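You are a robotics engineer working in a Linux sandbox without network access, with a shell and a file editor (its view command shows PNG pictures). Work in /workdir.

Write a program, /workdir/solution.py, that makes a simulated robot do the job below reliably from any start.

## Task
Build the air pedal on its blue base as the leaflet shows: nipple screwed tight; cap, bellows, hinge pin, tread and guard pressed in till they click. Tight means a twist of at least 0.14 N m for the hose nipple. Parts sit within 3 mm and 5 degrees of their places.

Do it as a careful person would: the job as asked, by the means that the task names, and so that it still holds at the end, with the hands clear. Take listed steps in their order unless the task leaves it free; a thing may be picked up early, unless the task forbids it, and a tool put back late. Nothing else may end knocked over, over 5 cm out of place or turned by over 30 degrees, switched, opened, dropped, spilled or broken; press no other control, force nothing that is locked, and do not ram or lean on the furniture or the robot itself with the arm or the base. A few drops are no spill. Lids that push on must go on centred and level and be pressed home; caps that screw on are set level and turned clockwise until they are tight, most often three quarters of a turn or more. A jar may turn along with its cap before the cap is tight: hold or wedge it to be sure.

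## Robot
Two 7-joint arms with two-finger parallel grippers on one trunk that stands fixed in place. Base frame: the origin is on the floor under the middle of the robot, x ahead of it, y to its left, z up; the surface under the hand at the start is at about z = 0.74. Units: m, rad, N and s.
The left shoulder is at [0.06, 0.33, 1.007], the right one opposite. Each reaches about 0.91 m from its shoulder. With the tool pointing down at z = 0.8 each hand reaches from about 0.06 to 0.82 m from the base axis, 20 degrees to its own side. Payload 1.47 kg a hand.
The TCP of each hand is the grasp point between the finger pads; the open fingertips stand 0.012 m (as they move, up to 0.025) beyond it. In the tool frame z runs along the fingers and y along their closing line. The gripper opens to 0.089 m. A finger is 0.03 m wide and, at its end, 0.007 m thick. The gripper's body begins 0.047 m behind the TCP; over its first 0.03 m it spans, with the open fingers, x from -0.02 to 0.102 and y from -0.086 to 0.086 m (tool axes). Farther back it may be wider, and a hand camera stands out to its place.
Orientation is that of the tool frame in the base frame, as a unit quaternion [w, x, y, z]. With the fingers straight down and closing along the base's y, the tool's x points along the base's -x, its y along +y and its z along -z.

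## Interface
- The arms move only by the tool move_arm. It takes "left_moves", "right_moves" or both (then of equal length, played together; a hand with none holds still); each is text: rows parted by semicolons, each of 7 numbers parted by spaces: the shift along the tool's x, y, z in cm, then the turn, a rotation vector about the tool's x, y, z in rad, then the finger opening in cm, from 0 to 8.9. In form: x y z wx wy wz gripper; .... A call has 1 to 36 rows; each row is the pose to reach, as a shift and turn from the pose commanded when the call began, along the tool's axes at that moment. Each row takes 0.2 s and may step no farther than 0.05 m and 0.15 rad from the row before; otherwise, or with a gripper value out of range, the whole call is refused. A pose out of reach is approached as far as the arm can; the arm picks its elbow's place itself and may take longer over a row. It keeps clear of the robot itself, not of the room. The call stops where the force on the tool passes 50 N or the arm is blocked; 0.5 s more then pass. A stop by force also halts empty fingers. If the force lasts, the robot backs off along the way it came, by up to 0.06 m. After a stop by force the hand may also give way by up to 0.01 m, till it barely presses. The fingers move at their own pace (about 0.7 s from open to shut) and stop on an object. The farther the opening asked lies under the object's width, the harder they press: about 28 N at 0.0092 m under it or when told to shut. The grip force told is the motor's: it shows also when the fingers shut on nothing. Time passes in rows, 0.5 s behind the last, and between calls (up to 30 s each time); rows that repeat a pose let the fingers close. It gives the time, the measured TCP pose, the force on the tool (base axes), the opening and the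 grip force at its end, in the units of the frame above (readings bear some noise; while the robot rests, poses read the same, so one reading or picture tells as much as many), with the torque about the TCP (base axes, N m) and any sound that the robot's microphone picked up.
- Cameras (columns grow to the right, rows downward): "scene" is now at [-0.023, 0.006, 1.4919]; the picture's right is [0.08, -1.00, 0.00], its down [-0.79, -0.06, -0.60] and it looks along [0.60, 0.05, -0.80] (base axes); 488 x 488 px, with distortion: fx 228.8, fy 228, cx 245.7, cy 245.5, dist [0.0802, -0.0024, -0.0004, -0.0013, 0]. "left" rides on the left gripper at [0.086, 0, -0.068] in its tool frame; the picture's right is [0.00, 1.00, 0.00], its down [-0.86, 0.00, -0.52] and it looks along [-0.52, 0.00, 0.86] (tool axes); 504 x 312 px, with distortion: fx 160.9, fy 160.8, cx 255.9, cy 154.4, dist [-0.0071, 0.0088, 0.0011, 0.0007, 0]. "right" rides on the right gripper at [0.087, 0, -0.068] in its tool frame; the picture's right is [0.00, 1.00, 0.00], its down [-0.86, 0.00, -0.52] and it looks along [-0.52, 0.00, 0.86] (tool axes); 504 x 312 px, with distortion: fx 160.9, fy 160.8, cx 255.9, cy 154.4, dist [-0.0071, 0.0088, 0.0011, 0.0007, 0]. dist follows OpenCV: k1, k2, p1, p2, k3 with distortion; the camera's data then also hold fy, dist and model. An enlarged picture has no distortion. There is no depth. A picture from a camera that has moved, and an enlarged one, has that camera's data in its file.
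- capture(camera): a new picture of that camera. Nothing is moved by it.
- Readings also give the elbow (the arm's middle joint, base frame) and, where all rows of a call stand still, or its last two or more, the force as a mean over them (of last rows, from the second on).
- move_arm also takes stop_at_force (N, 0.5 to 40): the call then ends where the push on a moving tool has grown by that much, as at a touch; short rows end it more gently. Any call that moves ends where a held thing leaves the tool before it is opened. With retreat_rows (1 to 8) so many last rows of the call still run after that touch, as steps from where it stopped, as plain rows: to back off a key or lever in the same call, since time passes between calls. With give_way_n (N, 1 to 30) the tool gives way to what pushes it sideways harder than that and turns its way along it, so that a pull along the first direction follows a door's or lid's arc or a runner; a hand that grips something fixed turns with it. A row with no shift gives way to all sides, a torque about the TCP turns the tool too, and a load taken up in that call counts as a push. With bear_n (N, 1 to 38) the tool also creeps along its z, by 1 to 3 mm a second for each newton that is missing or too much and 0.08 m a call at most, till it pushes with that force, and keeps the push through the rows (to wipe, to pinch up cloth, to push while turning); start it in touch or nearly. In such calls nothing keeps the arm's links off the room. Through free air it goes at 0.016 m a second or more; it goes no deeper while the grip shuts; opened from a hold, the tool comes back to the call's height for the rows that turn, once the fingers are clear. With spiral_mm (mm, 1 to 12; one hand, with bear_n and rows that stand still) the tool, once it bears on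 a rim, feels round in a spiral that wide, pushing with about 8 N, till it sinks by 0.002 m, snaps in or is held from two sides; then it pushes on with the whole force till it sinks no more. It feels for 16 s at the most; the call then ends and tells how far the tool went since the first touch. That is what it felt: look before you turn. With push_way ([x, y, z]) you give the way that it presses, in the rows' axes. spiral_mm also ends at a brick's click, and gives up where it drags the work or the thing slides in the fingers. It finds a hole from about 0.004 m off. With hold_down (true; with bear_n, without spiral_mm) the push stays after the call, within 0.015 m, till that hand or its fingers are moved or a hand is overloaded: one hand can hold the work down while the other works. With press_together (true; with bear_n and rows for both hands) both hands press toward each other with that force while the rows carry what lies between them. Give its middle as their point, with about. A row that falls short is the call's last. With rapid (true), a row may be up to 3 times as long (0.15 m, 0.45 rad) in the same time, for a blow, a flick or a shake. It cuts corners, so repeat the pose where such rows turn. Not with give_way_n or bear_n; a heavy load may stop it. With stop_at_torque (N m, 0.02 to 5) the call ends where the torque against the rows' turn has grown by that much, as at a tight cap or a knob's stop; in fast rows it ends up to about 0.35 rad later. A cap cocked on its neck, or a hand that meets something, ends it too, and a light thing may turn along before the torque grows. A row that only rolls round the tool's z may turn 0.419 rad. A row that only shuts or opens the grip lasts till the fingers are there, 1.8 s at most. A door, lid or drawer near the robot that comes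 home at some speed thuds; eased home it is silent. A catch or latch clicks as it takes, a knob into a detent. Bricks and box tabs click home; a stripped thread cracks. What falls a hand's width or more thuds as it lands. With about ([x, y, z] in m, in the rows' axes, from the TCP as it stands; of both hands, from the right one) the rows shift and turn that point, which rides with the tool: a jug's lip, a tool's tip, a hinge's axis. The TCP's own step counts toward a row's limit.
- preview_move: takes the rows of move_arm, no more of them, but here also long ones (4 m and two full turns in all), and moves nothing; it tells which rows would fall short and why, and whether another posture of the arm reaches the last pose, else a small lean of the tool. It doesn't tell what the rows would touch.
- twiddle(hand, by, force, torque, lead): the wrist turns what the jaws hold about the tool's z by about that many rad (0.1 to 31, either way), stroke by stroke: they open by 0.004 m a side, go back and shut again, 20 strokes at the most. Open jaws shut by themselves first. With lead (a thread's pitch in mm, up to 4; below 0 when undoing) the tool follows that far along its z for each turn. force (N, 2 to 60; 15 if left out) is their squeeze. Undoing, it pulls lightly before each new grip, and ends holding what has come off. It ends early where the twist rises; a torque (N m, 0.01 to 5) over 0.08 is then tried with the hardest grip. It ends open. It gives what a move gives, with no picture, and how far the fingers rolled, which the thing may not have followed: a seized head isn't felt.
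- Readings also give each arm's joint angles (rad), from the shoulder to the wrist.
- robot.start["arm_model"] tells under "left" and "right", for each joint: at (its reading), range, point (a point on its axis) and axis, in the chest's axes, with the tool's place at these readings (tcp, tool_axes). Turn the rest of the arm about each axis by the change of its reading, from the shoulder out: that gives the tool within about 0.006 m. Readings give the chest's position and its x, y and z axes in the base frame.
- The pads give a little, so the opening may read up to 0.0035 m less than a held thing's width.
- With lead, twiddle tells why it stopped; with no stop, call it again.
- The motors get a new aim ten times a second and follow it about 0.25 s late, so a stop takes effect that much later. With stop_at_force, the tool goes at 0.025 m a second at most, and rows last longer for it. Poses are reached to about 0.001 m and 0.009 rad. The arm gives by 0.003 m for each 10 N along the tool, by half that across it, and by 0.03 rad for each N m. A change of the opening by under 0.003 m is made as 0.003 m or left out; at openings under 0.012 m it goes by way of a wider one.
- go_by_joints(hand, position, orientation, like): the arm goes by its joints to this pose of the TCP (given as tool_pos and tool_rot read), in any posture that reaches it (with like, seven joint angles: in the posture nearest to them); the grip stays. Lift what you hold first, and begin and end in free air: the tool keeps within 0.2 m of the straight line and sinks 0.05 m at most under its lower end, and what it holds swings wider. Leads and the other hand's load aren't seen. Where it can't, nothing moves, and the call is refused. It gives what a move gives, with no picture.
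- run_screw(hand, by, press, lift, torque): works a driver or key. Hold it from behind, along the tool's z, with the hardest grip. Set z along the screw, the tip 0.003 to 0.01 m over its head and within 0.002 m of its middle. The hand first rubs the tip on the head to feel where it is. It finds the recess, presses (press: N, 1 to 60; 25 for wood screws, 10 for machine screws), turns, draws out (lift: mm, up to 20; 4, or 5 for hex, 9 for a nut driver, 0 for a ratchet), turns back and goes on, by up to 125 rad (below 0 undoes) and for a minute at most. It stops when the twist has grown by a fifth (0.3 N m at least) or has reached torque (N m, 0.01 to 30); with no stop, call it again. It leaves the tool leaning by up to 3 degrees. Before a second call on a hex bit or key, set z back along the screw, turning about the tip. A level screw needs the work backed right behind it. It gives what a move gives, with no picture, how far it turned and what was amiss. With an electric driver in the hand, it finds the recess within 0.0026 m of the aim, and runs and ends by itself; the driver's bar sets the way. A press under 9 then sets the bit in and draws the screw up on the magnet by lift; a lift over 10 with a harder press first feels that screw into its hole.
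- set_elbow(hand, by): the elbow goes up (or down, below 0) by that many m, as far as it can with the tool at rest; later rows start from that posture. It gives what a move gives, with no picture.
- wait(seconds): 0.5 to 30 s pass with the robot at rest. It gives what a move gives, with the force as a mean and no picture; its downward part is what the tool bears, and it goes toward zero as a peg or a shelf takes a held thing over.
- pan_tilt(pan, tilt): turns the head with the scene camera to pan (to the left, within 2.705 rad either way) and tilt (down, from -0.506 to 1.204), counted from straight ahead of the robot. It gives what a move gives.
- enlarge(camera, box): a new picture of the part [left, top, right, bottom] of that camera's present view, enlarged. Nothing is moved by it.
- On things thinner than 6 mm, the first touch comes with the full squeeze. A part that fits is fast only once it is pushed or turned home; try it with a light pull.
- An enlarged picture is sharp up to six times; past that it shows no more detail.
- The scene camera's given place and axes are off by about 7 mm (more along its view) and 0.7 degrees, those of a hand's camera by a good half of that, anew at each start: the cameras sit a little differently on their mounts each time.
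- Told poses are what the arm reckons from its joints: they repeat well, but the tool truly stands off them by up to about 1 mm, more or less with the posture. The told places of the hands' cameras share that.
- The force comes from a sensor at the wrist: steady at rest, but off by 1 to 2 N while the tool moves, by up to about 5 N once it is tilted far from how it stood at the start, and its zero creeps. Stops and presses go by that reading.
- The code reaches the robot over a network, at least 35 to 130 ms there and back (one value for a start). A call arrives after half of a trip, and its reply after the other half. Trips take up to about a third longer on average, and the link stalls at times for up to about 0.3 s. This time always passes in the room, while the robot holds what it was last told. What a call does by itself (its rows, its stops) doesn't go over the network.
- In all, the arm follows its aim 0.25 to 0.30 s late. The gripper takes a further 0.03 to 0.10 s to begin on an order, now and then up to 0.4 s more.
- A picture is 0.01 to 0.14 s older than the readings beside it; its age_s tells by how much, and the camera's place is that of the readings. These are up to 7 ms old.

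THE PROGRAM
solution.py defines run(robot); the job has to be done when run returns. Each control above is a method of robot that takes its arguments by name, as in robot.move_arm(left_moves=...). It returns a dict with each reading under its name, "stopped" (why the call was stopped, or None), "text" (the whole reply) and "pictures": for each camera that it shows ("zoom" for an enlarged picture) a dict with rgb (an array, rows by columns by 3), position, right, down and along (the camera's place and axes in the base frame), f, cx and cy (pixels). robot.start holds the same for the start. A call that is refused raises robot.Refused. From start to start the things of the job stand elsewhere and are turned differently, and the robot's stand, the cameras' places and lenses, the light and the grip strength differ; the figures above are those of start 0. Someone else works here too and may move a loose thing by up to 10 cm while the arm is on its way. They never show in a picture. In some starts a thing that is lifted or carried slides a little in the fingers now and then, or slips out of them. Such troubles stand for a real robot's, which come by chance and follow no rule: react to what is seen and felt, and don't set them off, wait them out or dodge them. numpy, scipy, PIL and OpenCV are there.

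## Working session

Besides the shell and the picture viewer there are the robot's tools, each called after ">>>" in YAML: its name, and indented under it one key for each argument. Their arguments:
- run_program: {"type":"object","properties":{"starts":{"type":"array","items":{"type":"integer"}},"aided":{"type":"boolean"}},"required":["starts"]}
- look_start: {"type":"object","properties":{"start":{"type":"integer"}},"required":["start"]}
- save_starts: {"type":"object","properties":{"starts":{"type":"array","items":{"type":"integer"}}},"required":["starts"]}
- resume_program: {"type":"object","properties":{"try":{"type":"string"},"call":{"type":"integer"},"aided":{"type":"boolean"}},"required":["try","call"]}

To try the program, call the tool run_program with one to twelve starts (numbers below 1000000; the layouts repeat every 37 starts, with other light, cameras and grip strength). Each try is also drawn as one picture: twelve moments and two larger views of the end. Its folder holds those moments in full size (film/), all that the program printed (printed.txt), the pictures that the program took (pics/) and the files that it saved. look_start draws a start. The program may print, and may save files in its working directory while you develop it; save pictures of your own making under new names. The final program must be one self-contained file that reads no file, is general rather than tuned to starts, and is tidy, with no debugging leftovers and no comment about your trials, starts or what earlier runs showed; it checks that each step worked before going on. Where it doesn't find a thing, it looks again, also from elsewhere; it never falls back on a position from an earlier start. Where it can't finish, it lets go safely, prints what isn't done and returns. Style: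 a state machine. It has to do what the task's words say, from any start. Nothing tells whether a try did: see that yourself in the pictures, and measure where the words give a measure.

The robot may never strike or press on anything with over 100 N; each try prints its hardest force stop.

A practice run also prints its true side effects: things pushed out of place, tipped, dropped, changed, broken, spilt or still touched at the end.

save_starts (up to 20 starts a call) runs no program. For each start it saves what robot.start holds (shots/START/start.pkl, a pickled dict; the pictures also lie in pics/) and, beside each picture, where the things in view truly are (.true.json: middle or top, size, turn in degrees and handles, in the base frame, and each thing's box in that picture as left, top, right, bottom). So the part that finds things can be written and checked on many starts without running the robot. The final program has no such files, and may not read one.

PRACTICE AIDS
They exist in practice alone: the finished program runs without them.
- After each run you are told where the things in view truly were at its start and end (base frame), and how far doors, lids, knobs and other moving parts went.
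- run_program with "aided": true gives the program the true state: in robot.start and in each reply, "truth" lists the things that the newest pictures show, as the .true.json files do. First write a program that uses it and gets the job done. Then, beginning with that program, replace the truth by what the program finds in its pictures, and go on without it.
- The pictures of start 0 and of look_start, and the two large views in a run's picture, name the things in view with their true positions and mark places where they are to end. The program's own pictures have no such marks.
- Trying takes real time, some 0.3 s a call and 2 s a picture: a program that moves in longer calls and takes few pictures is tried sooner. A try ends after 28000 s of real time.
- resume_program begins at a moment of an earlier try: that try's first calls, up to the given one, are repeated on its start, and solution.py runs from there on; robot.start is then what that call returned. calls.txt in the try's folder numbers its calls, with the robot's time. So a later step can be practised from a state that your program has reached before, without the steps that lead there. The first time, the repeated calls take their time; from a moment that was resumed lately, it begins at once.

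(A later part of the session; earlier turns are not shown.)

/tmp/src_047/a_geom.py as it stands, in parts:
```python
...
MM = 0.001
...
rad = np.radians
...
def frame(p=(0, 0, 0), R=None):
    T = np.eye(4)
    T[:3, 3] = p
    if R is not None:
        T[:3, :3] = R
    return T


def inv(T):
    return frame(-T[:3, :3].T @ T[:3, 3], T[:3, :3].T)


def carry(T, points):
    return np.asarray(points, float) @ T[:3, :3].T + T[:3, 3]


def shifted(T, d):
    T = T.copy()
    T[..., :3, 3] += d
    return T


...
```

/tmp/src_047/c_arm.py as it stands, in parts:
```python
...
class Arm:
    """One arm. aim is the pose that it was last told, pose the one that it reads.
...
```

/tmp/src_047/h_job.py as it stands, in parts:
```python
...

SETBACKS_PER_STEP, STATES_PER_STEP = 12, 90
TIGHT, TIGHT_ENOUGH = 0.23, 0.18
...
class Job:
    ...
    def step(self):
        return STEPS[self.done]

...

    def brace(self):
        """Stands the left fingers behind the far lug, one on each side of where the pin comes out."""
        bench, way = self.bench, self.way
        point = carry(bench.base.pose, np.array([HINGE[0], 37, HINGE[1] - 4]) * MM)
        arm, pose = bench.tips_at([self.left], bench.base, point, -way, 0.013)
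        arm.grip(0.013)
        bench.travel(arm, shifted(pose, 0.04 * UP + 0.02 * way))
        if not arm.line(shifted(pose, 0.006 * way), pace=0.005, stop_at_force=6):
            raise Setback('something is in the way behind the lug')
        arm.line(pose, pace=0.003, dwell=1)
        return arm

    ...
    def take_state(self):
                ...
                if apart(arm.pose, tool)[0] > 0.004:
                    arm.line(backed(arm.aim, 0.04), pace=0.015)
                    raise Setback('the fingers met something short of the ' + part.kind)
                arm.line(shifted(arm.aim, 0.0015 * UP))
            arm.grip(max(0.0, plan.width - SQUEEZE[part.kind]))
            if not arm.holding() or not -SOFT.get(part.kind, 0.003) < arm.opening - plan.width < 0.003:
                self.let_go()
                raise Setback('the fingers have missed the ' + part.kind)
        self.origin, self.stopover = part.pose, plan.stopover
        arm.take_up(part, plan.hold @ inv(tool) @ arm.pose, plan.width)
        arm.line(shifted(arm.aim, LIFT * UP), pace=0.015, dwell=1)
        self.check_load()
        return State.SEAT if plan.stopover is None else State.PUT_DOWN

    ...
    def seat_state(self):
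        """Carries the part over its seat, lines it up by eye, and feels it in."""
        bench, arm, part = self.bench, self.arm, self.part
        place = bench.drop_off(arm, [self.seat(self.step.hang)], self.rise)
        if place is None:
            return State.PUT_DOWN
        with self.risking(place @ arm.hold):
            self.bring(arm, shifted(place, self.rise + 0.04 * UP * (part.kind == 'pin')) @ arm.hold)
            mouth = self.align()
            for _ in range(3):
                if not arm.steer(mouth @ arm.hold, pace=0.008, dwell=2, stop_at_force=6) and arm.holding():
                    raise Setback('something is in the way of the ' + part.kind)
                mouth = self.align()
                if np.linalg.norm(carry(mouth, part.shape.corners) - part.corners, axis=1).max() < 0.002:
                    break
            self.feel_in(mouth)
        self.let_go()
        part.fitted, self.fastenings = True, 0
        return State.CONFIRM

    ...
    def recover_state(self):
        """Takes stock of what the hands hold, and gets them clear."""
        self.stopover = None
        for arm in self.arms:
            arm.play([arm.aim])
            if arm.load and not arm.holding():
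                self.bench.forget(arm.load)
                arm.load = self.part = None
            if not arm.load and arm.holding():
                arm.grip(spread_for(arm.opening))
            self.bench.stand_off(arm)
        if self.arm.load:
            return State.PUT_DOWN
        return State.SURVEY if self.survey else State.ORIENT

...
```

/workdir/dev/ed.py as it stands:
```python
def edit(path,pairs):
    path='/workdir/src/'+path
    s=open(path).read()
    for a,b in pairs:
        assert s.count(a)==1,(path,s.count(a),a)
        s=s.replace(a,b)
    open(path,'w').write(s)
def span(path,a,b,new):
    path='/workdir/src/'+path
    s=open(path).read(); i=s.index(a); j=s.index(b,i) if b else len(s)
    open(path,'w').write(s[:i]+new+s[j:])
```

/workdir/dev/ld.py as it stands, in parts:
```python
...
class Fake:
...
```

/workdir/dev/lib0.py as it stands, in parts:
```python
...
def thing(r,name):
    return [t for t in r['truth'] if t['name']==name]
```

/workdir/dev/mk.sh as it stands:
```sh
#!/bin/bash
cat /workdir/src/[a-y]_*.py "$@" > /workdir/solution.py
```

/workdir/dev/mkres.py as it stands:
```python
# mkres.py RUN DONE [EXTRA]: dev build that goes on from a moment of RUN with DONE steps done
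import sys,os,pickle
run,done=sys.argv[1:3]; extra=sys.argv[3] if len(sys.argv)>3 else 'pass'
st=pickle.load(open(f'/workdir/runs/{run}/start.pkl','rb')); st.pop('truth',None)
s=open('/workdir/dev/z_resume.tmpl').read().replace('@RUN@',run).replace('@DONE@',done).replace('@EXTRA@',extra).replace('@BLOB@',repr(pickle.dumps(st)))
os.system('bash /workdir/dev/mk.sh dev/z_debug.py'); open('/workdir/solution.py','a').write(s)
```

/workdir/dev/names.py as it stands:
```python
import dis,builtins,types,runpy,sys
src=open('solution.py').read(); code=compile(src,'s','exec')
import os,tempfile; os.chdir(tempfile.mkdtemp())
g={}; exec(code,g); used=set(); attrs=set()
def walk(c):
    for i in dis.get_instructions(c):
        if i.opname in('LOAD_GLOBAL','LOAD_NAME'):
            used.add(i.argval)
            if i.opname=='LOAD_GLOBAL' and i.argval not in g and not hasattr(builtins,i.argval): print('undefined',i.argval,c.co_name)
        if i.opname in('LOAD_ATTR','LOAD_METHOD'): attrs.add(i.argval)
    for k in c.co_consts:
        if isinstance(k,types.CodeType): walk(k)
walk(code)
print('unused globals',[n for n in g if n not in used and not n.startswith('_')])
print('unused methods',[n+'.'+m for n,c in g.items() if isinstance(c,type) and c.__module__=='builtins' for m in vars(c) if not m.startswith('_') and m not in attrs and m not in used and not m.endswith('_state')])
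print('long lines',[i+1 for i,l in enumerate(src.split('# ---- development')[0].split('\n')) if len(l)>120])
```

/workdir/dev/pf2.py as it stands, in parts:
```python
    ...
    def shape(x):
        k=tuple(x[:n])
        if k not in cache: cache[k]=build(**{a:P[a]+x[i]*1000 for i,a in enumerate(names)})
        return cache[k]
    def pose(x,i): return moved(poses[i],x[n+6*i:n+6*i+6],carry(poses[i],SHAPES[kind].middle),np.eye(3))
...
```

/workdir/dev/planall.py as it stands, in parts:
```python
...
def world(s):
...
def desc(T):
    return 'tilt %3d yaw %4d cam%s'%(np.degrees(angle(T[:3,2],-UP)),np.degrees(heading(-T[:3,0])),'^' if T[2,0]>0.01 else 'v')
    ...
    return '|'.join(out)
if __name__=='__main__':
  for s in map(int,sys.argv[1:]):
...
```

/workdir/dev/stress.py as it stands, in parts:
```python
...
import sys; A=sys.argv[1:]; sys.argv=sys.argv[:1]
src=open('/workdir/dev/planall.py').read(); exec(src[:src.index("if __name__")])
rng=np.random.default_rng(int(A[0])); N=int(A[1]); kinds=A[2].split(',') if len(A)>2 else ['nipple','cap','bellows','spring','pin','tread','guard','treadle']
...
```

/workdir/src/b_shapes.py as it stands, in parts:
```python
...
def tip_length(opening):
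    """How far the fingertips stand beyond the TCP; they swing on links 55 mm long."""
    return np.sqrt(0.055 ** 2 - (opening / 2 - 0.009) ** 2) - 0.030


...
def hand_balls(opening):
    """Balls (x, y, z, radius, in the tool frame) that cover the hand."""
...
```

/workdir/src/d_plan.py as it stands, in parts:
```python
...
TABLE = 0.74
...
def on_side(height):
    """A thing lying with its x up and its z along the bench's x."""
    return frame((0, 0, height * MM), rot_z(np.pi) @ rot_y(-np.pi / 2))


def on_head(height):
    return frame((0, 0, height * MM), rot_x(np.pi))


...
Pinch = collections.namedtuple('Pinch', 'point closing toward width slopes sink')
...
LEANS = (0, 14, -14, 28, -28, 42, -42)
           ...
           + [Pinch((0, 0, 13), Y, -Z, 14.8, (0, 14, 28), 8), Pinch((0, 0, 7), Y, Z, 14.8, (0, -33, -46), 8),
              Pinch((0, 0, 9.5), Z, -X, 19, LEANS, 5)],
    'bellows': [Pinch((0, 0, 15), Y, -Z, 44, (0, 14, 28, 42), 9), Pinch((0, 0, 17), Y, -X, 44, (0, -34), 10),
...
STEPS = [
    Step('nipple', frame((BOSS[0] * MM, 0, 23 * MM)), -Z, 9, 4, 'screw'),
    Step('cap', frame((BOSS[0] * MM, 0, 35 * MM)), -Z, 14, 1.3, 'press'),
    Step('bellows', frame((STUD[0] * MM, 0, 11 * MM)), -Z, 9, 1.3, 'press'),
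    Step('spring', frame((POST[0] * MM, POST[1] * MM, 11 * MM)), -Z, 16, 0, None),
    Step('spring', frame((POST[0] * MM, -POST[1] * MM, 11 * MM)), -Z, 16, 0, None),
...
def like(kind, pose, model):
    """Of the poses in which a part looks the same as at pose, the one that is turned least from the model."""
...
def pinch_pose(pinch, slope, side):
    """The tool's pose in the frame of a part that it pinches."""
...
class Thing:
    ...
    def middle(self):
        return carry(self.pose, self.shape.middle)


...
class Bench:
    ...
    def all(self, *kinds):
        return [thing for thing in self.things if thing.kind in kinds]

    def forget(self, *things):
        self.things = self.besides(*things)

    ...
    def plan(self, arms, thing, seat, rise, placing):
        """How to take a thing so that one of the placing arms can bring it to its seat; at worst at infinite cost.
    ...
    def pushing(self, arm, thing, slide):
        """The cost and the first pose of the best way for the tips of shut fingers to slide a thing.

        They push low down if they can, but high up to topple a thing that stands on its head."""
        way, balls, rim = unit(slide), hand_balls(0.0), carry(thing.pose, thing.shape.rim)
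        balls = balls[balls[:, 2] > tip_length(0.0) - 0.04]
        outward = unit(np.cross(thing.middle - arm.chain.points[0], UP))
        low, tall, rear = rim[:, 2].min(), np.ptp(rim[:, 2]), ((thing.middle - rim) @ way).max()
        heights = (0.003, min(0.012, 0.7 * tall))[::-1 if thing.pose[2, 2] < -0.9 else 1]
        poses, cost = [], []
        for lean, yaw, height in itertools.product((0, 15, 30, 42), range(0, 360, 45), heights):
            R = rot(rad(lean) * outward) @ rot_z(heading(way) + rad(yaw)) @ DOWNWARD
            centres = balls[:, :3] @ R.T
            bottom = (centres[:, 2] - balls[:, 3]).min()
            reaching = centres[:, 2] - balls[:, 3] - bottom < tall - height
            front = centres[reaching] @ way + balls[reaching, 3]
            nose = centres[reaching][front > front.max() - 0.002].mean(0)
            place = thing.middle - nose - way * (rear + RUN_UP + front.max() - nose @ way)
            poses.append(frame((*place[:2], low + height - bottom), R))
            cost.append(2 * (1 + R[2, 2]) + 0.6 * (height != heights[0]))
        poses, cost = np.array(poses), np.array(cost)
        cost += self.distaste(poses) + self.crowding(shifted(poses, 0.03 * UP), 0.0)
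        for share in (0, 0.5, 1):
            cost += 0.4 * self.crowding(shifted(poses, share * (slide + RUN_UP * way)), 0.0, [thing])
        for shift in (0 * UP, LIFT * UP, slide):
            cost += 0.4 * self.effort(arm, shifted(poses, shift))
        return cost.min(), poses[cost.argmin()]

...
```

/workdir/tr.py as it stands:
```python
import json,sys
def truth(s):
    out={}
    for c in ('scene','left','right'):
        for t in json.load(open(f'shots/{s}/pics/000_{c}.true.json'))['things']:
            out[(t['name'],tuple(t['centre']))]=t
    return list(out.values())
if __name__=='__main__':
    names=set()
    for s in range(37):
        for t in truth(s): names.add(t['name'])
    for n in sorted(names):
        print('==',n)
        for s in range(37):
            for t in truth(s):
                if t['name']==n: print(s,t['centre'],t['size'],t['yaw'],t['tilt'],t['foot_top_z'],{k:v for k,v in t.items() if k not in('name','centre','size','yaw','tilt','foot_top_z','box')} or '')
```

```bash
cd /workdir; cat > /tmp/pb.py <<'EOF'
import sys; A=sys.argv[1:]; sys.argv=sys.argv[:1]
src=open('/workdir/dev/planall.py').read(); src=src[:src.index("if __name__")]
exec(src)
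kind=A[0]; k=[st.kind for st in STEPS].index(kind); st=STEPS[k]
for s in map(int,A[1:]):
    r=Fake(s); arms=[Arm(r,'left'),Arm(r,'right')]; b,base=world(s)
    for prev in STEPS[:k]:
        c=[t for t in b.all(prev.kind) if not t.fitted]
        if c: c[0].pose=base.pose@prev.seat; c[0].fitted=True
    t=b.all(kind)[0]; t.pose=frame((*t.middle[:2],TABLE))@on_head({'bellows':29,'cap':18.8}[kind]); out=''; t0=time.time()
    seat=base.pose@st.seat; rel=shifted(seat,-st.way*st.hang*MM); rise=-st.way*(st.clear+35)*MM
    for _ in range(4):
        p=b.plan(arms,t,rel,rise,arms); out+=' | %s %.1f %s'%(p.arm.side[0],p.cost,desc(p.tool))
        if p.stopover is None or not np.isfinite(p.cost): break
        t.pose=p.stopover; out+=' -> tilt %d %s'%(np.degrees(np.arccos(t.pose[2,2])),desc(t.pose@p.hold))
    print(s,out,'%.0fs'%(time.time()-t0),flush=True)
EOF
export OMP_NUM_THREADS=1 OPENBLAS_NUM_THREADS=1; python3 /tmp/pb.py bellows 0 1 2 3 4 5 6 7; python3 /tmp/pb.py cap 0 1 2 3 4 5 6 7
```

```text
0  | r 1.3 tilt  50 yaw  -22 cam^ -> tilt 90 tilt  44 yaw  102 camv | l 0.6 tilt  48 yaw  119 cam^ 2s
1  | r 1.4 tilt  50 yaw  -45 cam^ -> tilt 90 tilt  57 yaw   89 camv | l 0.6 tilt  48 yaw  119 cam^ 2s
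2  | r 1.4 tilt  50 yaw -157 cam^ -> tilt 90 tilt 135 yaw  132 cam^ | l 0.7 tilt  48 yaw  150 cam^ 2s
3  | r 1.5 tilt  50 yaw -135 cam^ -> tilt 90 tilt 122 yaw   89 cam^ | l 0.6 tilt  48 yaw  119 cam^ 2s
4  | l 1.5 tilt  42 yaw  -67 camv -> tilt 90 tilt 104 yaw  165 camv | r 0.8 tilt  40 yaw  120 camv 1s
5  | r 1.5 tilt  50 yaw  -67 cam^ -> tilt 90 tilt  72 yaw   82 camv | l 0.7 tilt  48 yaw  119 cam^ 2s
6  | r 1.4 tilt  50 yaw  -45 cam^ -> tilt 90 tilt  57 yaw   89 camv | l 0.7 tilt  48 yaw  119 cam^ 2s
7  | r 1.5 tilt  50 yaw  -45 cam^ -> tilt 90 tilt  57 yaw   89 camv | l 0.7 tilt  48 yaw  119 cam^ 2s
0  | l inf tilt  90 yaw   90 camv 6s
1  | l inf tilt  90 yaw   90 camv 7s
2  | l inf tilt  90 yaw   90 camv 6s
3  | l inf tilt  90 yaw   90 camv 7s
4  | l inf tilt  90 yaw   90 camv 5s
5  | l inf tilt  90 yaw   90 camv 6s
6  | l inf tilt  90 yaw   90 camv 7s
7  | l inf tilt  90 yaw   90 camv 7s
```

```bash
cd /workdir; paste /tmp/o.txt /tmp/n.txt; cat > /tmp/pc.py <<'EOF'
import sys; A=sys.argv[1:]; sys.argv=sys.argv[:1]
exec(open('/workdir/dev/ld.py').read())
for z in (0,1.5,2.5,3.5,5):
  for s in (52,56,60,64):
    p=Pinch((0,0,z),Y,-X,14.8,(),5.5); pose=pinch_pose(p,rad(s),1)
    pts=np.c_[np.zeros((100,2)),np.linspace(0,16.8,100)]*MM
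    q=carry(inv(pose),pts)/MM; tip=tip_length(p.width*MM)/MM
    inside=(np.abs(q[:,0])<14.5)&(q[:,2]<tip)&(q[:,2]>tip-38)
    depth=np.minimum(14.5-np.abs(q[:,0]),tip-q[:,2]).max()
    g=[]
    for rest in (on_head(18.8),on_side(7.4)):
        for w in (0.0148,0.033):
            b=hand_balls(w); g.append(((carry(rest@pose,b[:,:3])[:,2]-b[:,3]).min()/MM).round(1))
    print(z,s,'overlap %.1f depth %.1f'%(inside.mean()*16.8,depth),g)
EOF
python3 /tmp/pc.py
```

```text
0 nip l0.8 sl150/0	0 nip l0.8 sl150/0
1 nip l0.9 sl150/0	1 nip l1.1 sl150/0
2 nip r0.8 sr110/36	2 nip r0.9 sr110/36
3 nip r1.5 l0.8 sl150/12	3 nip r1.6 l0.8 sl150/12
4 nip r0.8 sr150/12	4 nip r0.8 sr150/12
5 nip r0.9 sr150/0	5 nip r0.9 sr150/0
6 nip l0.8 sr130/12	6 nip r1.0 sr130/12
7 nip r1.4 l0.8 sr150/0	7 nip r1.5 r0.8 sr150/0
8 nip r0.8 sl119/36	8 nip r0.9 sl119/36
9 nip r0.8 sl150/0	9 nip r0.8 sl150/0
10 nip r1.5 l0.7 sr110/36	10 nip r1.6 r0.8 sr110/36
11 nip r0.8 sl130/12	11 nip r0.8 sl130/12
12 nip linf SHOVE(r [ 13. -22.] tilt  15 yaw -104 cam^ 9s) r1.1 sl130/24	12 nip linf SHOVE(r [ 13. -22.] tilt  15 yaw -104 cam^ 9s) r1.1 sl130/24
13 nip r0.9 sr150/0	13 nip r0.9 sr150/0
14 nip r1.4 l0.8 sr150/0	14 nip r1.5 r0.8 sr150/0
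15 nip r1.5 l0.8 sr150/0	15 nip l1.6 r0.8 sr150/0
16 nip linf SHOVE(r [ 0. 25.] tilt  15 yaw  -45 camv 7s) r1.5 l0.8 sl130/12	16 nip linf SHOVE(r [ 0. 25.] tilt  15 yaw  -45 camv 7s) r1.6 r0.8 sl130/12
17 nip r0.8 sl150/0	17 nip r0.8 sl150/0
18 nip l1.5 l0.8 sl119/36	18 nip l1.6 r0.8 sl119/36
19 nip l1.5 l0.8 sl130/12	19 nip l1.5 l0.8 sl130/12
20 nip r0.8 sl110/24	20 nip r0.8 sl110/24
21 nip r0.8 sr150/0	21 nip r0.8 sr150/0
22 nip r0.9 sl150/0	22 nip r1.0 sl150/0
23 nip l0.8 sr150/0	23 nip l0.9 sr150/0
24 nip r0.9 sr130/12	24 nip r1.0 sr130/12
25 nip r1.4 l0.8 sl130/24	25 nip r1.5 r0.8 sl130/24
26 nip r0.9 sr150/0	26 nip r0.9 sr150/0
27 nip r1.4 l0.8 sr150/0	27 nip r1.5 r0.8 sr150/0
28 nip l0.8 sl150/0	28 nip l0.8 sl150/0
29 nip l0.8 sr150/0	29 nip l0.8 sr150/0
30 nip r0.8 sr130/12	30 nip r0.8 sr130/12
31 nip l0.8 sl110/36	31 nip r0.9 sl110/36
32 nip l0.8 sr130/12	32 nip l0.8 sr130/12
33 nip r1.7 l0.8 sl150/0	33 nip r1.7 l0.8 sl150/0
34 nip l0.8 sl150/0	34 nip l1.0 sl150/0
35 nip r1.0 sl130/12	35 nip r0.9 sl130/12
36 nip r1.8 l0.8 sl150/0	36 nip r1.9 l0.8 sl150/0
0 52 overlap 4.4 depth 3.4 [np.float64(0.7), np.float64(1.1), np.float64(1.5), np.float64(1.8)]
0 56 overlap 3.7 depth 3.1 [np.float64(2.4), np.float64(2.8), np.float64(1.5), np.float64(1.7)]
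0 60 overlap 3.2 depth 2.7 [np.float64(4.2), np.float64(4.6), np.float64(1.4), np.float64(1.6)]
0 64 overlap 2.7 depth 2.4 [np.float64(6.0), np.float64(6.4), np.float64(1.3), np.float64(1.6)]
1.5 52 overlap 5.9 depth 3.9 [np.float64(-0.8), np.float64(-0.4), np.float64(1.5), np.float64(1.8)]
1.5 56 overlap 5.2 depth 3.9 [np.float64(0.9), np.float64(1.3), np.float64(1.5), np.float64(1.7)]
1.5 60 overlap 4.7 depth 4.0 [np.float64(2.7), np.float64(3.1), np.float64(1.4), np.float64(1.6)]
1.5 64 overlap 4.2 depth 3.8 [np.float64(4.5), np.float64(4.9), np.float64(1.3), np.float64(1.6)]
2.5 52 overlap 6.9 depth 3.9 [np.float64(-1.8), np.float64(-1.4), np.float64(1.5), np.float64(1.8)]
2.5 56 overlap 6.2 depth 3.9 [np.float64(-0.1), np.float64(0.3), np.float64(1.5), np.float64(1.7)]
2.5 60 overlap 5.7 depth 4.0 [np.float64(1.7), np.float64(2.1), np.float64(1.4), np.float64(1.6)]
2.5 64 overlap 5.2 depth 4.1 [np.float64(3.5), np.float64(3.9), np.float64(1.3), np.float64(1.6)]
3.5 52 overlap 7.7 depth 3.9 [np.float64(-2.8), np.float64(-2.4), np.float64(1.5), np.float64(1.8)]
3.5 56 overlap 7.2 depth 3.9 [np.float64(-1.1), np.float64(-0.7), np.float64(1.5), np.float64(1.7)]
3.5 60 overlap 6.7 depth 4.0 [np.float64(0.7), np.float64(1.1), np.float64(1.4), np.float64(1.6)]
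3.5 64 overlap 6.2 depth 4.1 [np.float64(2.5), np.float64(2.9), np.float64(1.3), np.float64(1.6)]
5 52 overlap 9.2 depth 3.9 [np.float64(-4.3), np.float64(-3.9), np.float64(1.5), np.float64(1.8)]
5 56 overlap 8.7 depth 3.9 [np.float64(-2.6), np.float64(-2.2), np.float64(1.5), np.float64(1.7)]
5 60 overlap 8.2 depth 4.0 [np.float64(-0.8), np.float64(-0.4), np.float64(1.4), np.float64(1.6)]
5 64 overlap 7.7 depth 4.1 [np.float64(1.0), np.float64(1.4), np.float64(1.3), np.float64(1.6)]
```

```bash
cd /workdir; python3 - <<'EOF'
import sys; sys.path.insert(0,'dev')
from ed import *
edit('d_plan.py',[
("""              Pinch((0, 0, 9.5), Z, -X, 19, LEANS, 5)],""","""              Pinch((0, 0, 2), Y, -X, 14.8, (60,), 5.5), Pinch((0, 0, 9.5), Z, -X, 19, LEANS, 5)],"""),
])
EOF
export OMP_NUM_THREADS=1 OPENBLAS_NUM_THREADS=1; python3 /tmp/pb.py cap 0 1 2 3 4 5 6 7 8 9; grep -B3 -A25 -m1 'true cap.*tilt 180' runs/0[34]*_start*/log.txt | grep -v 't: ' | cut -c1-190 | head -60
```

```text
0  | r 2.1 tilt  30 yaw  180 camv -> tilt 90 tilt  60 yaw  -90 cam^ | l 1.1 tilt  44 yaw   89 cam^ 3s
1  | r 2.2 tilt  30 yaw  -89 camv -> tilt 90 tilt  90 yaw    0 camv | l 1.0 tilt  52 yaw  119 cam^ 3s
2  | r 2.0 tilt  30 yaw  -89 camv -> tilt 90 tilt  90 yaw    0 camv | l 1.0 tilt  52 yaw  119 cam^ 2s
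3  | l 2.1 tilt  30 yaw   67 camv -> tilt 90 tilt 101 yaw   62 camv | r 1.1 tilt  44 yaw  -60 cam^ 3s
4  | r 2.1 tilt  30 yaw  -89 camv -> tilt 90 tilt  90 yaw    0 camv | l 1.0 tilt  52 yaw  119 cam^ 2s
5  | r 2.1 tilt  30 yaw  180 camv -> tilt 90 tilt  60 yaw  -60 cam^ | l 1.0 tilt  52 yaw  119 cam^ 2s
6  | r 2.1 tilt  30 yaw  180 camv -> tilt 90 tilt  60 yaw  -60 cam^ | l 1.0 tilt  52 yaw  119 cam^ 3s
7  | r 2.0 tilt  30 yaw  180 camv -> tilt 90 tilt  60 yaw  -60 cam^ | l 1.0 tilt  52 yaw  119 cam^ 3s
8  | r 2.0 tilt  30 yaw    0 camv -> tilt 90 tilt 119 yaw  -60 camv | l 1.0 tilt  52 yaw  119 cam^ 2s
9  | r 2.1 tilt  30 yaw  157 camv -> tilt 90 tilt  62 yaw  -93 cam^ | l 1.0 tilt  44 yaw  119 cam^ 3s
runs/035_start21/log.txt-    ~ true base [595.0 -101.0 763.0] yaw -91.0 tilt 0 
runs/035_start21/log.txt-   seek v51 right cap 1.19 at [459.2 -249.4 750.2] moved [-0.9 0.6 0.8][0.1 -0.0 -0.0]
runs/035_start21/log.txt-    ~ true cap [458.0 -248.0 749.0] yaw 7.0 tilt 180 mine [459.2 -249.4 750.2]
runs/035_start21/log.txt-    ~ true base [595.0 -101.0 763.0] yaw -91.0 tilt 0 
runs/035_start21/log.txt-   refine v52 take_state cap 0.95 [0.3 0.3 0.9][0.1 -0.0 -0.0]
runs/035_start21/log.txt-   refine v52 take_state cap 0.90 [0.3 0.5 1.0][0.1 -0.0 -0.0]
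runs/035_start21/log.txt-SEAT step 1 cap  [calls 143 views 53 real 604s] r tilt 0 yaw -90 camv
runs/035_start21/log.txt-    ~ true cap [674.0 -102.0 833.0] yaw 7.0 tilt 179 mine [674.8 -102.9 834.7]
runs/035_start21/log.txt-    ~ true base [595.0 -101.0 763.0] yaw -91.0 tilt 0 
runs/035_start21/log.txt-   load v53 cap 0.87/0.87 in tool [-0.5 0.5 -0.2][-0.0 -0.1 0.0]
runs/035_start21/log.txt-   base v53 right [0.74] at [595.4 -102.7 739.5] -0.8 moved [-0.3 -0.6 -0.5][-0.2 0.2 -0.0]
runs/035_start21/log.txt-    ~ true cap [673.0 -102.0 802.0] yaw 7.0 tilt 179 mine [674.3 -104.2 803.2]
runs/035_start21/log.txt-    ~ true base [595.0 -101.0 763.0] yaw -91.0 tilt 0 
runs/035_start21/log.txt-   load v54 cap 0.85/0.85 in tool [0.1 0.2 0.1][-0.0 0.0 -0.0]
runs/035_start21/log.txt-   base v54 right [0.75] at [595.5 -102.6 739.7] -0.9 moved [0.1 -0.0 0.3][0.1 -0.0 -0.1]
```

```bash
cd /workdir; python3 - <<'EOF'
import sys; sys.path.insert(0,'dev')
from ed import *
edit('h_job.py',[
("SETBACKS_PER_STEP, STATES_PER_STEP = 12, 90","SETBACKS_PER_STEP, STATES_PER_STEP = 20, 150"),
("""        self.origin, self.stopover = part.pose, plan.stopover
""","""        self.origin, self.stopover, self.fastenings = part.pose, plan.stopover, 0
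"""),
("""        part.fitted, self.fastenings = True, 0
""","""        part.fitted = True
"""),
("""                self.bench.forget(arm.load)
                arm.load = self.part = None
""","""                self.lose(arm)
"""),
('''    def brace(self):
''','''    def lose(self, arm):
        """Gives up a part that has slipped out; if that was over its seat, it may have dropped into place."""
        part, arm.load = arm.load, None
        place = like(part.kind, self.seat(self.step.hang), part.pose)
        if np.linalg.norm(carry(place, part.shape.middle) - part.middle) < 0.07:
            part.pose, part.fitted = place, True
        else:
            self.bench.forget(part)
            self.part = None

    def brace(self):
'''),
])
edit('d_plan.py',[
('''        """The cost and the first pose of the best way for the tips of shut fingers to slide a thing.

        They push low down if they can, but high up to topple a thing that stands on its head."""
''','''        """The cost and the first pose of the best way for the tips of shut fingers to slide a thing, low down."""
'''),
("""(0.003, min(0.012, 0.7 * tall))[::-1 if thing.pose[2, 2] < -0.9 else 1]""","""(0.003, min(0.012, 0.7 * tall))"""),
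])
EOF
python3 dev/names.py; grep -n -B2 -A2 'calls 9[57] ' runs/047_start100020/log.txt | head -20; sed -n '135,150p' runs/047_start100020/calls.txt | cut -c1-120; ls runs/047_start100020 | head; grep -n 'left the tool' runs/047_start100020/calls.txt runs/047_start100023/calls.txt runs/035_start21/calls.txt | cut -c1-200
```

```text
unused globals ['run']
unused methods []
long lines []
199-      t: 210.5 r r3 p[661.8 11.6 805.2] F[-1.3 0.3 0.0] M[-0.13 -0.15 -0.02] o12.4/0 STOP stopped in row 2 (right hand): the held thing left the tool; the commanded pose is now the measured one
200-!! SETBACK the nipple has slipped out
201:RECOVER step 0 nipple  [calls 95 views 46 real 434s] r tilt 38 yaw -47 camv
202-      t: 211.3 l r1 p[329.8 470.1 979.7] F[0.1 0.2 0.2] M[-0.04 0.01 0.01] o12.4/0  
203-      t: 212.1 r r1 p[661.8 11.6 805.2] F[-1.1 0.3 -0.7] M[-0.10 -0.17 0.00] o12.4/0  
204:SURVEY step 0 nipple  [calls 97 views 46 real 436s] r tilt 38 yaw -46 camv
205-      t: 213.9 r J p[539.6 -287.1 1004.6] F[-0.5 -0.1 0.2] M[0.02 -0.04 -0.01] o12.4/0  
206-      t: 215.6 r J p[329.7 -469.8 979.3] F[-0.2 0.4 0.0] M[-0.06 -0.03 -0.01] o12.4/0  
135 204.0 s move_arm
136 204.8 s move_arm
137 205.7 s move_arm
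138 206.5 s move_arm
139 207.3 s move_arm
140 208.1 s move_arm
141 208.9 s move_arm
142 209.9 s move_arm
143 210.5 s move_arm
144 211.3 s move_arm
145 212.1 s move_arm
146 213.9 s go_by_joints
147 215.6 s go_by_joints
148 215.7 s enlarge
149 215.9 s enlarge
150 217.5 s enlarge
calls.txt
film
film.png
log.txt
pics
printed.txt
solution.py
start.pkl
v
```

```bash
cd /workdir; grep -m1 -A8 'left the tool' runs/047_start100023/log.txt | cut -c1-130; grep -B16 -m1 'true cap.*tilt 180' runs/035_start21/log.txt | cut -c1-130; python3 dev/mkres.py 047_start100020 0 "o2 = Job.orient_state; Job.orient_state = lambda s: (o2(s), s.bench.things.append(Thing('nipple', s.seat(6))), setattr(s, 'part', s.bench.things[-1]), setattr(s.left, 'load', s.part), s.lose(s.left), STEPS.__delitem__(slice(2, None)))[0]"
```

```text
      t: 365.9 l J p[526.9 -4.8 844.0] F[1.1 1.8 0.2] M[-0.23 0.12 0.01] o32.0/0 STOP stopped (left hand): the held thing left the
!! SETBACK the left arm was stopped: stopped (left hand): the held thing left the tool; the commanded pose is now the measured one
RECOVER step 2 bellows  [calls 157 views 52 real 726s] l tilt 0 yaw 139 camv
      t: 366.7 l r1 p[524.9 -6.1 844.3] F[0.2 0.4 -0.1] M[-0.06 0.03 0.00] o32.0/0  
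      t: 367.6 r r1 p[329.9 -470.0 980.3] F[0.6 -0.2 0.2] M[0.03 0.08 0.00] o0.0/22  
SURVEY step 2 bellows  [calls 159 views 52 real 728s] l tilt 0 yaw 138 camv
      t: 370.8 l J p[330.4 471.0 980.5] F[0.3 0.4 0.6] M[-0.07 0.04 -0.01] o32.0/0  
   base v52 scene [0.80] at [642.8 0.5 740.1] -0.4 moved [-0.0 -0.0 0.0][0.0 -0.0 0.0]
   seek v54 scene bellows 0.93 at [488.9 -68.4 754.7] moved [2.6 -0.8 0.2][-0.0 -0.0 0.0]
      t: 314.9 r r5 p[604.0 -497.2 820.3] F[0.3 0.2 -0.5] M[-0.03 0.06 -0.01] o18.8/28  
PUT_DOWN step 1 cap  [calls 131 views 48 real 574s] r tilt 3 yaw 107 cam^
      t: 317.5 r J p[459.4 -236.0 819.9] F[-0.1 0.6 -0.1] M[-0.09 0.00 -0.01] o6.4/0 STOP stopped (right hand): the held thing lef
!! SETBACK the right arm was stopped: stopped (right hand): the held thing left the tool; the commanded pose is now the measured o
RECOVER step 1 cap  [calls 132 views 48 real 577s] r tilt 5 yaw -150 cam^
      t: 318.3 l r1 p[330.4 469.7 980.1] F[0.1 0.0 0.0] M[0.00 0.03 -0.01] o40.5/0  
      t: 319.1 r r1 p[459.5 -236.0 819.8] F[0.0 0.6 -0.1] M[-0.09 0.01 -0.01] o6.4/0  
SURVEY step 1 cap  [calls 134 views 48 real 579s] r tilt 5 yaw -150 cam^
      t: 321.7 r J p[329.8 -470.3 979.7] F[-0.2 0.0 -0.1] M[0.01 -0.03 0.00] o6.4/0  
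   base v48 scene [0.80] at [595.8 -102.0 740.0] -0.8 moved [0.1 -0.1 -0.0][0.0 0.0 0.0]
   seek v50 scene cap 1.16 at [460.1 -249.9 749.4] moved [0.9 -0.6 -0.0][0.0 0.0 0.0]
TAKE step 1 cap  [calls 135 views 51 real 586s] r tilt 0 yaw -89 camv
   plan cap right cost 0.29 w 15 tilt 0 yaw -90 camv 
      t: 325.7 r r1 p[330.3 -470.1 979.8] F[0.0 0.5 -0.5] M[-0.07 0.02 0.00] o32.3/0  
      t: 327.4 r J p[460.0 -249.8 835.0] F[-0.1 0.4 -0.4] M[-0.06 0.00 0.00] o32.3/0  
      t: 328.4 r r2 p[460.0 -249.8 834.9] F[0.2 0.1 -0.1] M[-0.01 0.03 0.00] o32.3/0  
    ~ true cap [458.0 -248.0 749.0] yaw 7.0 tilt 180 mine [460.1 -249.9 749.4]
```

>>> resume_program:
  try: "047_start100020"
  call: 147
  aided: true

```text
start 100020: the program ran to its end; ended at 436 s after 144 calls; force stops 0; side effects: none; picture: runs/048_start100020/film.png
truly, at the start (base frame, m): return spring middle [0.641, -0.342, 0.755], turned -114.0 degrees; return spring middle [0.492, -0.104, 0.755], turned -117.0 degrees; pedal treadle middle [0.546, 0.317, 0.753], turned 89.0 degrees; hose nipple middle [0.481, -0.269, 0.752], turned -28.0 degrees; dust cap middle [0.427, -0.066, 0.747], turned 65.0 degrees; air bellows middle [0.767, 0.326, 0.755], turned 122.0 degrees; hinge pin middle [0.632, -0.182, 0.757], turned -70.0 degrees; ribbed tread middle [0.672, 0.225, 0.746], turned -160.0 degrees; toe guard middle [0.43, 0.041, 0.765], turned -100.0 degrees; tread rest middle [0.54, 0.235, 0.748], turned -90.0 degrees; pedal base middle [0.594, 0.0, 0.763], turned -90.0 degrees; pedal parts board middle [0.664, -0.188, 0.75], turned -80.0 degrees; shaft cap middle [0.532, 0.464, 0.756], turned -90.0 degrees
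truly, at the end (base frame, m): return spring middle [0.641, -0.342, 0.755], turned -114.0 degrees; return spring middle [0.492, -0.104, 0.755], turned -117.0 degrees; pedal treadle middle [0.546, 0.317, 0.753], turned 89.0 degrees; hose nipple middle [0.673, -0.003, 0.772], turned -112.0 degrees; dust cap middle [0.673, -0.003, 0.785], turned -133.0 degrees; air bellows middle [0.767, 0.326, 0.755], turned 122.0 degrees; hinge pin middle [0.632, -0.182, 0.757], turned -70.0 degrees; ribbed tread middle [0.672, 0.228, 0.746], turned -163.0 degrees; toe guard middle [0.43, 0.041, 0.765], turned -100.0 degrees; belt pulley middle [0.403, 0.505, 0.749], turned -90.0 degrees; carbon brush middle [0.47, 0.541, 0.756], turned -95.0 degrees; cooling fan middle [0.405, 0.6, 0.746], turned -90.0 degrees; bearing board middle [0.5, 0.545, 0.75], turned -90.0 degrees; shaft cap middle [0.532, 0.464, 0.756], turned -90.0 degrees; carbon brush middle [0.47, 0.614, 0.756], turned -85.0 degrees; shaft collar middle [0.532, 0.518, 0.756], turned -90.0 degrees
fitted: the nipple
fitted: the cap
The air pedal is built.
```

```bash
cd /workdir; grep ' 370.8 s' runs/047_start100023/calls.txt; grep ' 321.7 s' runs/035_start21/calls.txt; python3 dev/mkres.py 047_start100023 2 "STEPS.__delitem__(slice(3, None))"
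```

```text
214 370.8 s go_by_joints
185 321.7 s go_by_joints
```

>>> resume_program:
  try: "047_start100023"
  call: 214
  aided: true

```text
start 100023: the program ran to its end; ended at 530 s after 118 calls; force stops 0; side effects: none; picture: runs/049_start100023/film.png
truly, at the start (base frame, m): return spring middle [0.464, -0.318, 0.755], turned -120.0 degrees; return spring middle [0.522, -0.213, 0.755], turned 57.0 degrees; pedal treadle middle [0.706, 0.124, 0.753], turned -108.0 degrees; hose nipple middle [0.746, -0.201, 0.752], turned 148.0 degrees; dust cap middle [0.729, -0.097, 0.747], turned 113.0 degrees; air bellows middle [0.412, 0.005, 0.755], turned 150.0 degrees; hinge pin middle [0.644, -0.231, 0.757], turned -78.0 degrees; ribbed tread middle [0.512, 0.216, 0.759], turned -156.0 degrees; toe guard middle [0.733, 0.254, 0.765], turned -100.0 degrees; tread rest middle [0.547, 0.221, 0.748], turned -74.0 degrees; pedal parts board middle [0.674, -0.243, 0.75], turned -92.0 degrees; pedal base middle [0.644, 0.0, 0.763], turned -90.0 degrees; green motor wire middle [0.626, -0.509, 0.748]; black motor wire middle [0.648, -0.525, 0.75]; shaft cap middle [0.582, 0.464, 0.756], turned -90.0 degrees; bench motor cord middle [0.801, -0.409, 0.753]
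truly, at the end (base frame, m): return spring middle [0.464, -0.318, 0.755], turned -120.0 degrees; return spring middle [0.522, -0.213, 0.755], turned 57.0 degrees; pedal treadle middle [0.706, 0.124, 0.753], turned -108.0 degrees; hose nipple middle [0.722, -0.001, 0.772], turned -95.0 degrees; dust cap middle [0.722, -0.001, 0.785], turned -100.0 degrees; air bellows middle [0.614, 0.0, 0.766], turned -53.0 degrees; hinge pin middle [0.644, -0.231, 0.757], turned -81.0 degrees; ribbed tread middle [0.512, 0.216, 0.759], turned -156.0 degrees; toe guard middle [0.733, 0.254, 0.765], turned -100.0 degrees; belt pulley middle [0.453, 0.505, 0.749], turned -90.0 degrees; cooling fan middle [0.455, 0.6, 0.746], turned -90.0 degrees; carbon brush middle [0.52, 0.541, 0.756], turned -95.0 degrees; carbon brush middle [0.52, 0.614, 0.756], turned -85.0 degrees; bearing board middle [0.55, 0.545, 0.75], turned -90.0 degrees; shaft cap middle [0.582, 0.464, 0.756], turned -90.0 degrees; shaft collar middle [0.582, 0.518, 0.756], turned -90.0 degrees
fitted: the bellows
The air pedal is built.
```

```bash
cd /workdir; grep -v '^     ' runs/049_start100023/log.txt | grep -v 'true base' | sed -n '/^TAKE/,$p' | cut -c1-150; python3 dev/mkres.py 035_start21 1 "STEPS.__delitem__(slice(2, None))"
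```

```text
TAKE step 2 bellows  [calls 16 views 24 real 646s] l tilt 0 yaw 90 camv
   plan bellows left cost 1.49 w 44 tilt 50 yaw 134 cam^ stopover [407.4 -217.3 762.0]
    ~ true bellows [488.0 -69.0 755.0] yaw 126.0 tilt 180 mine [487.0 -68.3 754.6]
   seek v24 left bellows 1.24 at [487.7 -68.7 753.7] moved [0.6 -0.5 -0.9][-0.1 0.0 -0.0]
    ~ true bellows [488.0 -69.0 755.0] yaw 126.0 tilt 180 mine [487.7 -68.7 753.7]
   refine v25 take_state bellows 0.69 [0.2 0.1 -0.2][-0.1 -0.0 -0.0]
   refine v25 take_state bellows 0.66 [0.2 0.1 -0.2][-0.2 0.0 -0.0]
PUT_DOWN step 2 bellows  [calls 24 views 26 real 676s] l tilt 49 yaw 134 cam^
   push depth 20.0 limit 2 -> went 4.2 side [0.1 -0.2 0.0] force 3.2 clicks 0
TAKE step 2 bellows  [calls 34 views 26 real 707s] l tilt 40 yaw 30 camv
   plan bellows right cost 0.79 w 44 tilt 40 yaw -150 camv 
    ~ true bellows [420.0 -212.0 761.0] yaw -60.0 tilt 90 mine [420.0 -210.0 762.0]
   seek v26 right bellows 0.64 at [420.6 -210.8 761.2] moved [0.6 -0.8 -0.8][0.1 -0.1 -0.2]
    ~ true bellows [420.0 -212.0 761.0] yaw -60.0 tilt 90 mine [420.6 -210.8 761.2]
   refine v27 take_state bellows 0.59 [0.1 -0.3 -0.1][0.1 -0.1 0.1]
   refine v27 take_state bellows 0.55 [-0.0 -0.3 -0.1][0.1 -0.2 -0.5]
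SEAT step 2 bellows  [calls 44 views 28 real 747s] r tilt 39 yaw -150 camv
    ~ true bellows [612.0 5.0 807.0] yaw -53.0 tilt 2 mine [613.7 0.9 811.1]
   load v28 bellows 0.20/0.78 in tool [0.6 0.2 6.6][-0.0 2.3 -0.0]
   base v28 right [0.80] at [643.1 0.7 739.6] -0.2 moved [0.4 0.1 -0.4][0.0 -0.0 0.1]
    ~ true bellows [615.0 0.0 779.0] yaw -53.0 tilt 0 mine [614.3 0.8 778.9]
   load v29 bellows 0.21/0.72 in tool [0.1 0.2 -0.6][0.0 0.1 0.0]
   base v29 right [0.79] at [643.4 0.7 739.5] -0.3 moved [0.2 -0.0 -0.1][0.0 0.0 -0.0]
   push depth 22.0 limit 4 -> went 12.2 side [-0.5 0.6 0.0] force 4.1 clicks 0
   short 2.2 off [-0.3 0.5 -0.0][0.2 0.0 0.0]
CONFIRM step 2 bellows  [calls 64 views 30 real 800s] r tilt 47 yaw -68 cam^
    ~ true bellows [614.0 0.0 767.0] yaw -53.0 tilt 0 mine [614.1 1.2 767.3]
   base v30 right [0.79] at [643.4 0.8 739.6] -0.3 moved [0.1 0.1 0.1][0.0 0.0 -0.0]
   refine v30 sits bellows 0.72 [-0.1 0.1 1.1][0.2 0.4 0.0]
FASTEN step 2 bellows  [calls 64 views 31 real 802s] r tilt 47 yaw -68 cam^
    ~ true bellows [614.0 0.0 767.0] yaw -53.0 tilt 0 mine [614.4 0.9 766.4]
   base v31 right [0.78] at [642.6 0.3 739.8] -0.3 moved [-0.8 -0.5 0.2][-0.0 0.1 -0.0]
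   push depth 30.0 limit 36 -> went 4.0 side [-0.1 0.2 0.0] force 21.6 clicks 1
CONFIRM step 2 bellows  [calls 79 views 32 real 830s] r tilt 0 yaw -119 camv
SURVEY step 3   [calls 79 views 32 real 830s] l tilt 0 yaw 89 camv
FINISH step 3   [calls 80 views 32 real 834s] l tilt 0 yaw 89 camv
```

>>> resume_program:
  try: "035_start21"
  call: 185
  aided: true

```text
start 21: the program ran to its end; ended at 476 s after 112 calls; force stops 0; side effects: none; picture: runs/050_start21/film.png
truly, at the start (base frame, m): return spring middle [0.609, -0.197, 0.755], turned 58.0 degrees; return spring middle [0.537, -0.463, 0.755], turned -176.0 degrees; pedal treadle middle [0.635, 0.035, 0.753], turned -85.0 degrees; hose nipple middle [0.487, -0.402, 0.752], turned -12.0 degrees; dust cap middle [0.662, -0.465, 0.747], turned 22.0 degrees; air bellows middle [0.406, 0.063, 0.755], turned -153.0 degrees; hinge pin middle [0.59, -0.306, 0.757], turned -70.0 degrees; ribbed tread middle [0.801, 0.064, 0.746], turned 135.0 degrees; toe guard middle [0.658, 0.194, 0.788], turned -58.0 degrees; pedal parts board middle [0.621, -0.312, 0.75], turned -80.0 degrees; pedal base middle [0.594, -0.1, 0.763], turned -90.0 degrees; tread rest middle [0.54, 0.135, 0.748], turned -90.0 degrees; leaflet middle [0.841, -0.224, 0.873], turned -89.0 degrees
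truly, at the end (base frame, m): return spring middle [0.609, -0.197, 0.755], turned 58.0 degrees; return spring middle [0.537, -0.463, 0.755], turned -176.0 degrees; pedal treadle middle [0.635, 0.035, 0.753], turned -85.0 degrees; hose nipple middle [0.674, -0.102, 0.772], turned 150.0 degrees; dust cap middle [0.674, -0.102, 0.785], turned 74.0 degrees; air bellows middle [0.406, 0.063, 0.755], turned -153.0 degrees; hinge pin middle [0.59, -0.306, 0.757], turned -70.0 degrees; ribbed tread middle [0.801, 0.064, 0.746], turned 135.0 degrees; toe guard middle [0.658, 0.194, 0.788], turned -58.0 degrees; cooling fan middle [0.405, 0.5, 0.746], turned -90.0 degrees; belt pulley middle [0.403, 0.405, 0.749], turned -90.0 degrees; carbon brush middle [0.47, 0.441, 0.756], turned -95.0 degrees; carbon brush middle [0.47, 0.514, 0.756], turned -85.0 degrees; bearing board middle [0.5, 0.445, 0.75], turned -90.0 degrees; ball bearing middle [0.532, 0.472, 0.759], turned -90.0 degrees; ball bearing middle [0.532, 0.526, 0.759], turned -90.0 degrees
fitted: the cap
The air pedal is built.
```

```bash
cd /workdir; grep -v '^     ' runs/050_start21/log.txt | grep -v 'true base' | sed -n '/^TAKE/,$p' | cut -c1-150 | head -30; for d in runs/047_start*; do echo "== ${d#*start}: $(grep -v '^$' $d/printed.txt | grep -v '^fitted' | cut -c1-70 | uniq -c | tr -s ' ' | tr '\n' ';' | cut -c1-400)"; done
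```

```text
TAKE step 1 cap  [calls 15 views 23 real 496s] l tilt 0 yaw 89 camv
   plan cap right cost 2.15 w 15 tilt 30 yaw 179 camv stopover [454.7 -248.1 747.4]
    ~ true cap [458.0 -248.0 749.0] yaw 7.0 tilt 180 mine [459.1 -249.4 749.4]
   seek v23 right cap 1.34 at [460.3 -249.1 749.6] moved [1.2 0.3 0.2][0.0 0.0 0.0]
    ~ true cap [458.0 -248.0 749.0] yaw 7.0 tilt 180 mine [460.3 -249.1 749.6]
   refine v24 take_state cap 0.95 [0.3 0.0 0.3][0.1 0.0 0.0]
   refine v24 take_state cap 0.96 [0.7 0.0 0.4][0.1 0.1 0.0]
PUT_DOWN step 1 cap  [calls 23 views 25 real 517s] r tilt 30 yaw 179 camv
   push depth 20.0 limit 2 -> went 2.9 side [-0.2 -0.1 0.0] force 2.7 clicks 0
TAKE step 1 cap  [calls 32 views 25 real 543s] r tilt 60 yaw -60 cam^
   plan cap left cost 0.96 w 15 tilt 52 yaw 119 cam^ 
    ~ true cap [449.0 -239.0 748.0] yaw -151.0 tilt 90 mine [450.0 -240.0 747.4]
   seek v25 left cap 1.31 at [450.0 -238.4 747.5] moved [0.0 1.6 0.1][0.0 0.0 -1.6]
    ~ true cap [449.0 -239.0 748.0] yaw -151.0 tilt 90 mine [450.0 -238.4 747.5]
   refine v26 take_state cap 0.92 [-0.0 0.1 0.6][0.1 0.0 0.2]
   refine v26 take_state cap 0.92 [-0.0 0.1 0.3][0.1 0.0 0.1]
SEAT step 1 cap  [calls 42 views 27 real 568s] l tilt 51 yaw 118 cam^
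    ~ true cap [674.0 -104.0 834.0] yaw 73.0 tilt 0 mine [674.5 -103.1 834.5]
   load v27 cap 0.70/0.70 in tool [0.1 -0.5 0.1][0.0 0.0 -0.0]
   base v27 left [0.73] at [594.9 -100.6 739.3] -1.2 moved [-0.9 1.4 -0.5][0.0 -0.0 -0.5]
    ~ true cap [674.0 -103.0 803.0] yaw 73.0 tilt 0 mine [674.1 -102.4 803.0]
   load v28 cap 0.63/0.75 in tool [-0.0 0.0 0.7][1.2 1.9 -0.9]
   base v28 left [0.68] at [595.0 -100.3 739.8] -1.3 moved [0.1 0.3 0.5][0.1 -0.0 -0.1]
   push depth 27.0 limit 4 -> went 17.6 side [0.4 0.0 0.0] force 4.3 clicks 0
   short 1.0 off [0.1 0.4 -0.0][-0.3 0.3 -0.0]
CONFIRM step 1 cap  [calls 62 views 29 real 604s] l tilt 39 yaw -91 camv
    ~ true cap [674.0 -102.0 786.0] yaw 74.0 tilt 0 mine [673.8 -101.6 785.6]
   base v29 left [0.73] at [594.6 -100.4 739.5] -1.2 moved [-0.4 -0.2 -0.3][0.1 -0.0 0.1]
   refine v29 sits cap 0.91 [0.3 0.2 0.7][-0.6 -0.1 -0.0]
FASTEN step 1 cap  [calls 62 views 30 real 605s] l tilt 39 yaw -91 camv
== 100012:  1 TAKE: the bellows has been moved; 1 The air pedal is built.;
== 100013:  1 TAKE: the fingers have missed the nipple; 1 SEAT: the right arm was stopped: stopped (right hand): the held thing ; 1 TAKE: the fingers have missed the cap; 1 The air pedal is built.;
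== 100014:  1 TAKE: the fingers have missed the nipple; 1 The air pedal is built.;
== 100015:  1 SEAT: the left arm was stopped: stopped (left hand): the held thing le; 1 The air pedal is built.;
== 100016:  1 The air pedal is built.;
== 100017:  1 The air pedal is built.;
== 100018:  1 TAKE: the nipple is not where it was; 1 SEAT: the left arm was stopped: stopped (left hand): the held thing le; 1 TAKE: the fingers have missed the nipple; 1 TAKE: the fingers have missed the bellows; 1 The air pedal is built.;
== 100019:  1 TAKE: the treadle has slipped out; 1 The air pedal is built.;
== 100020:  1 TAKE: the nipple has been moved; 1 TAKE: the nipple has slipped out; 1 SEAT: the left arm was stopped: stopped (left hand): the held thing le; 1 SEAT: the nipple has slipped out; 1 TAKE: the nipple has been moved; 1 TAKE: the nipple is not where it was; 1 TAKE: the nipple has slipped out; 1 TAKE: the nipple has been moved; 1 SEAT: the left arm was stopped: stopped (left hand): the held thing le
== 100021:  1 The air pedal is built.;
== 100022:  1 TAKE: the nipple is not where it was; 1 The air pedal is built.;
== 100023:  1 SEAT: the left arm was stopped: stopped (left hand): the held thing le; 2 SEAT: the bellows does not go in; 1 TAKE: the bellows has slipped out; 2 SEAT: the bellows does not go in; 1 PUT_DOWN: the left arm was stopped: stopped (left hand): the held thin; 2 SEAT: the bellows does not go in; 1 PUT_DOWN: the left arm was stopped: stopped (left hand): the held thin; 1 SEAT: the bellows does not go 
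```

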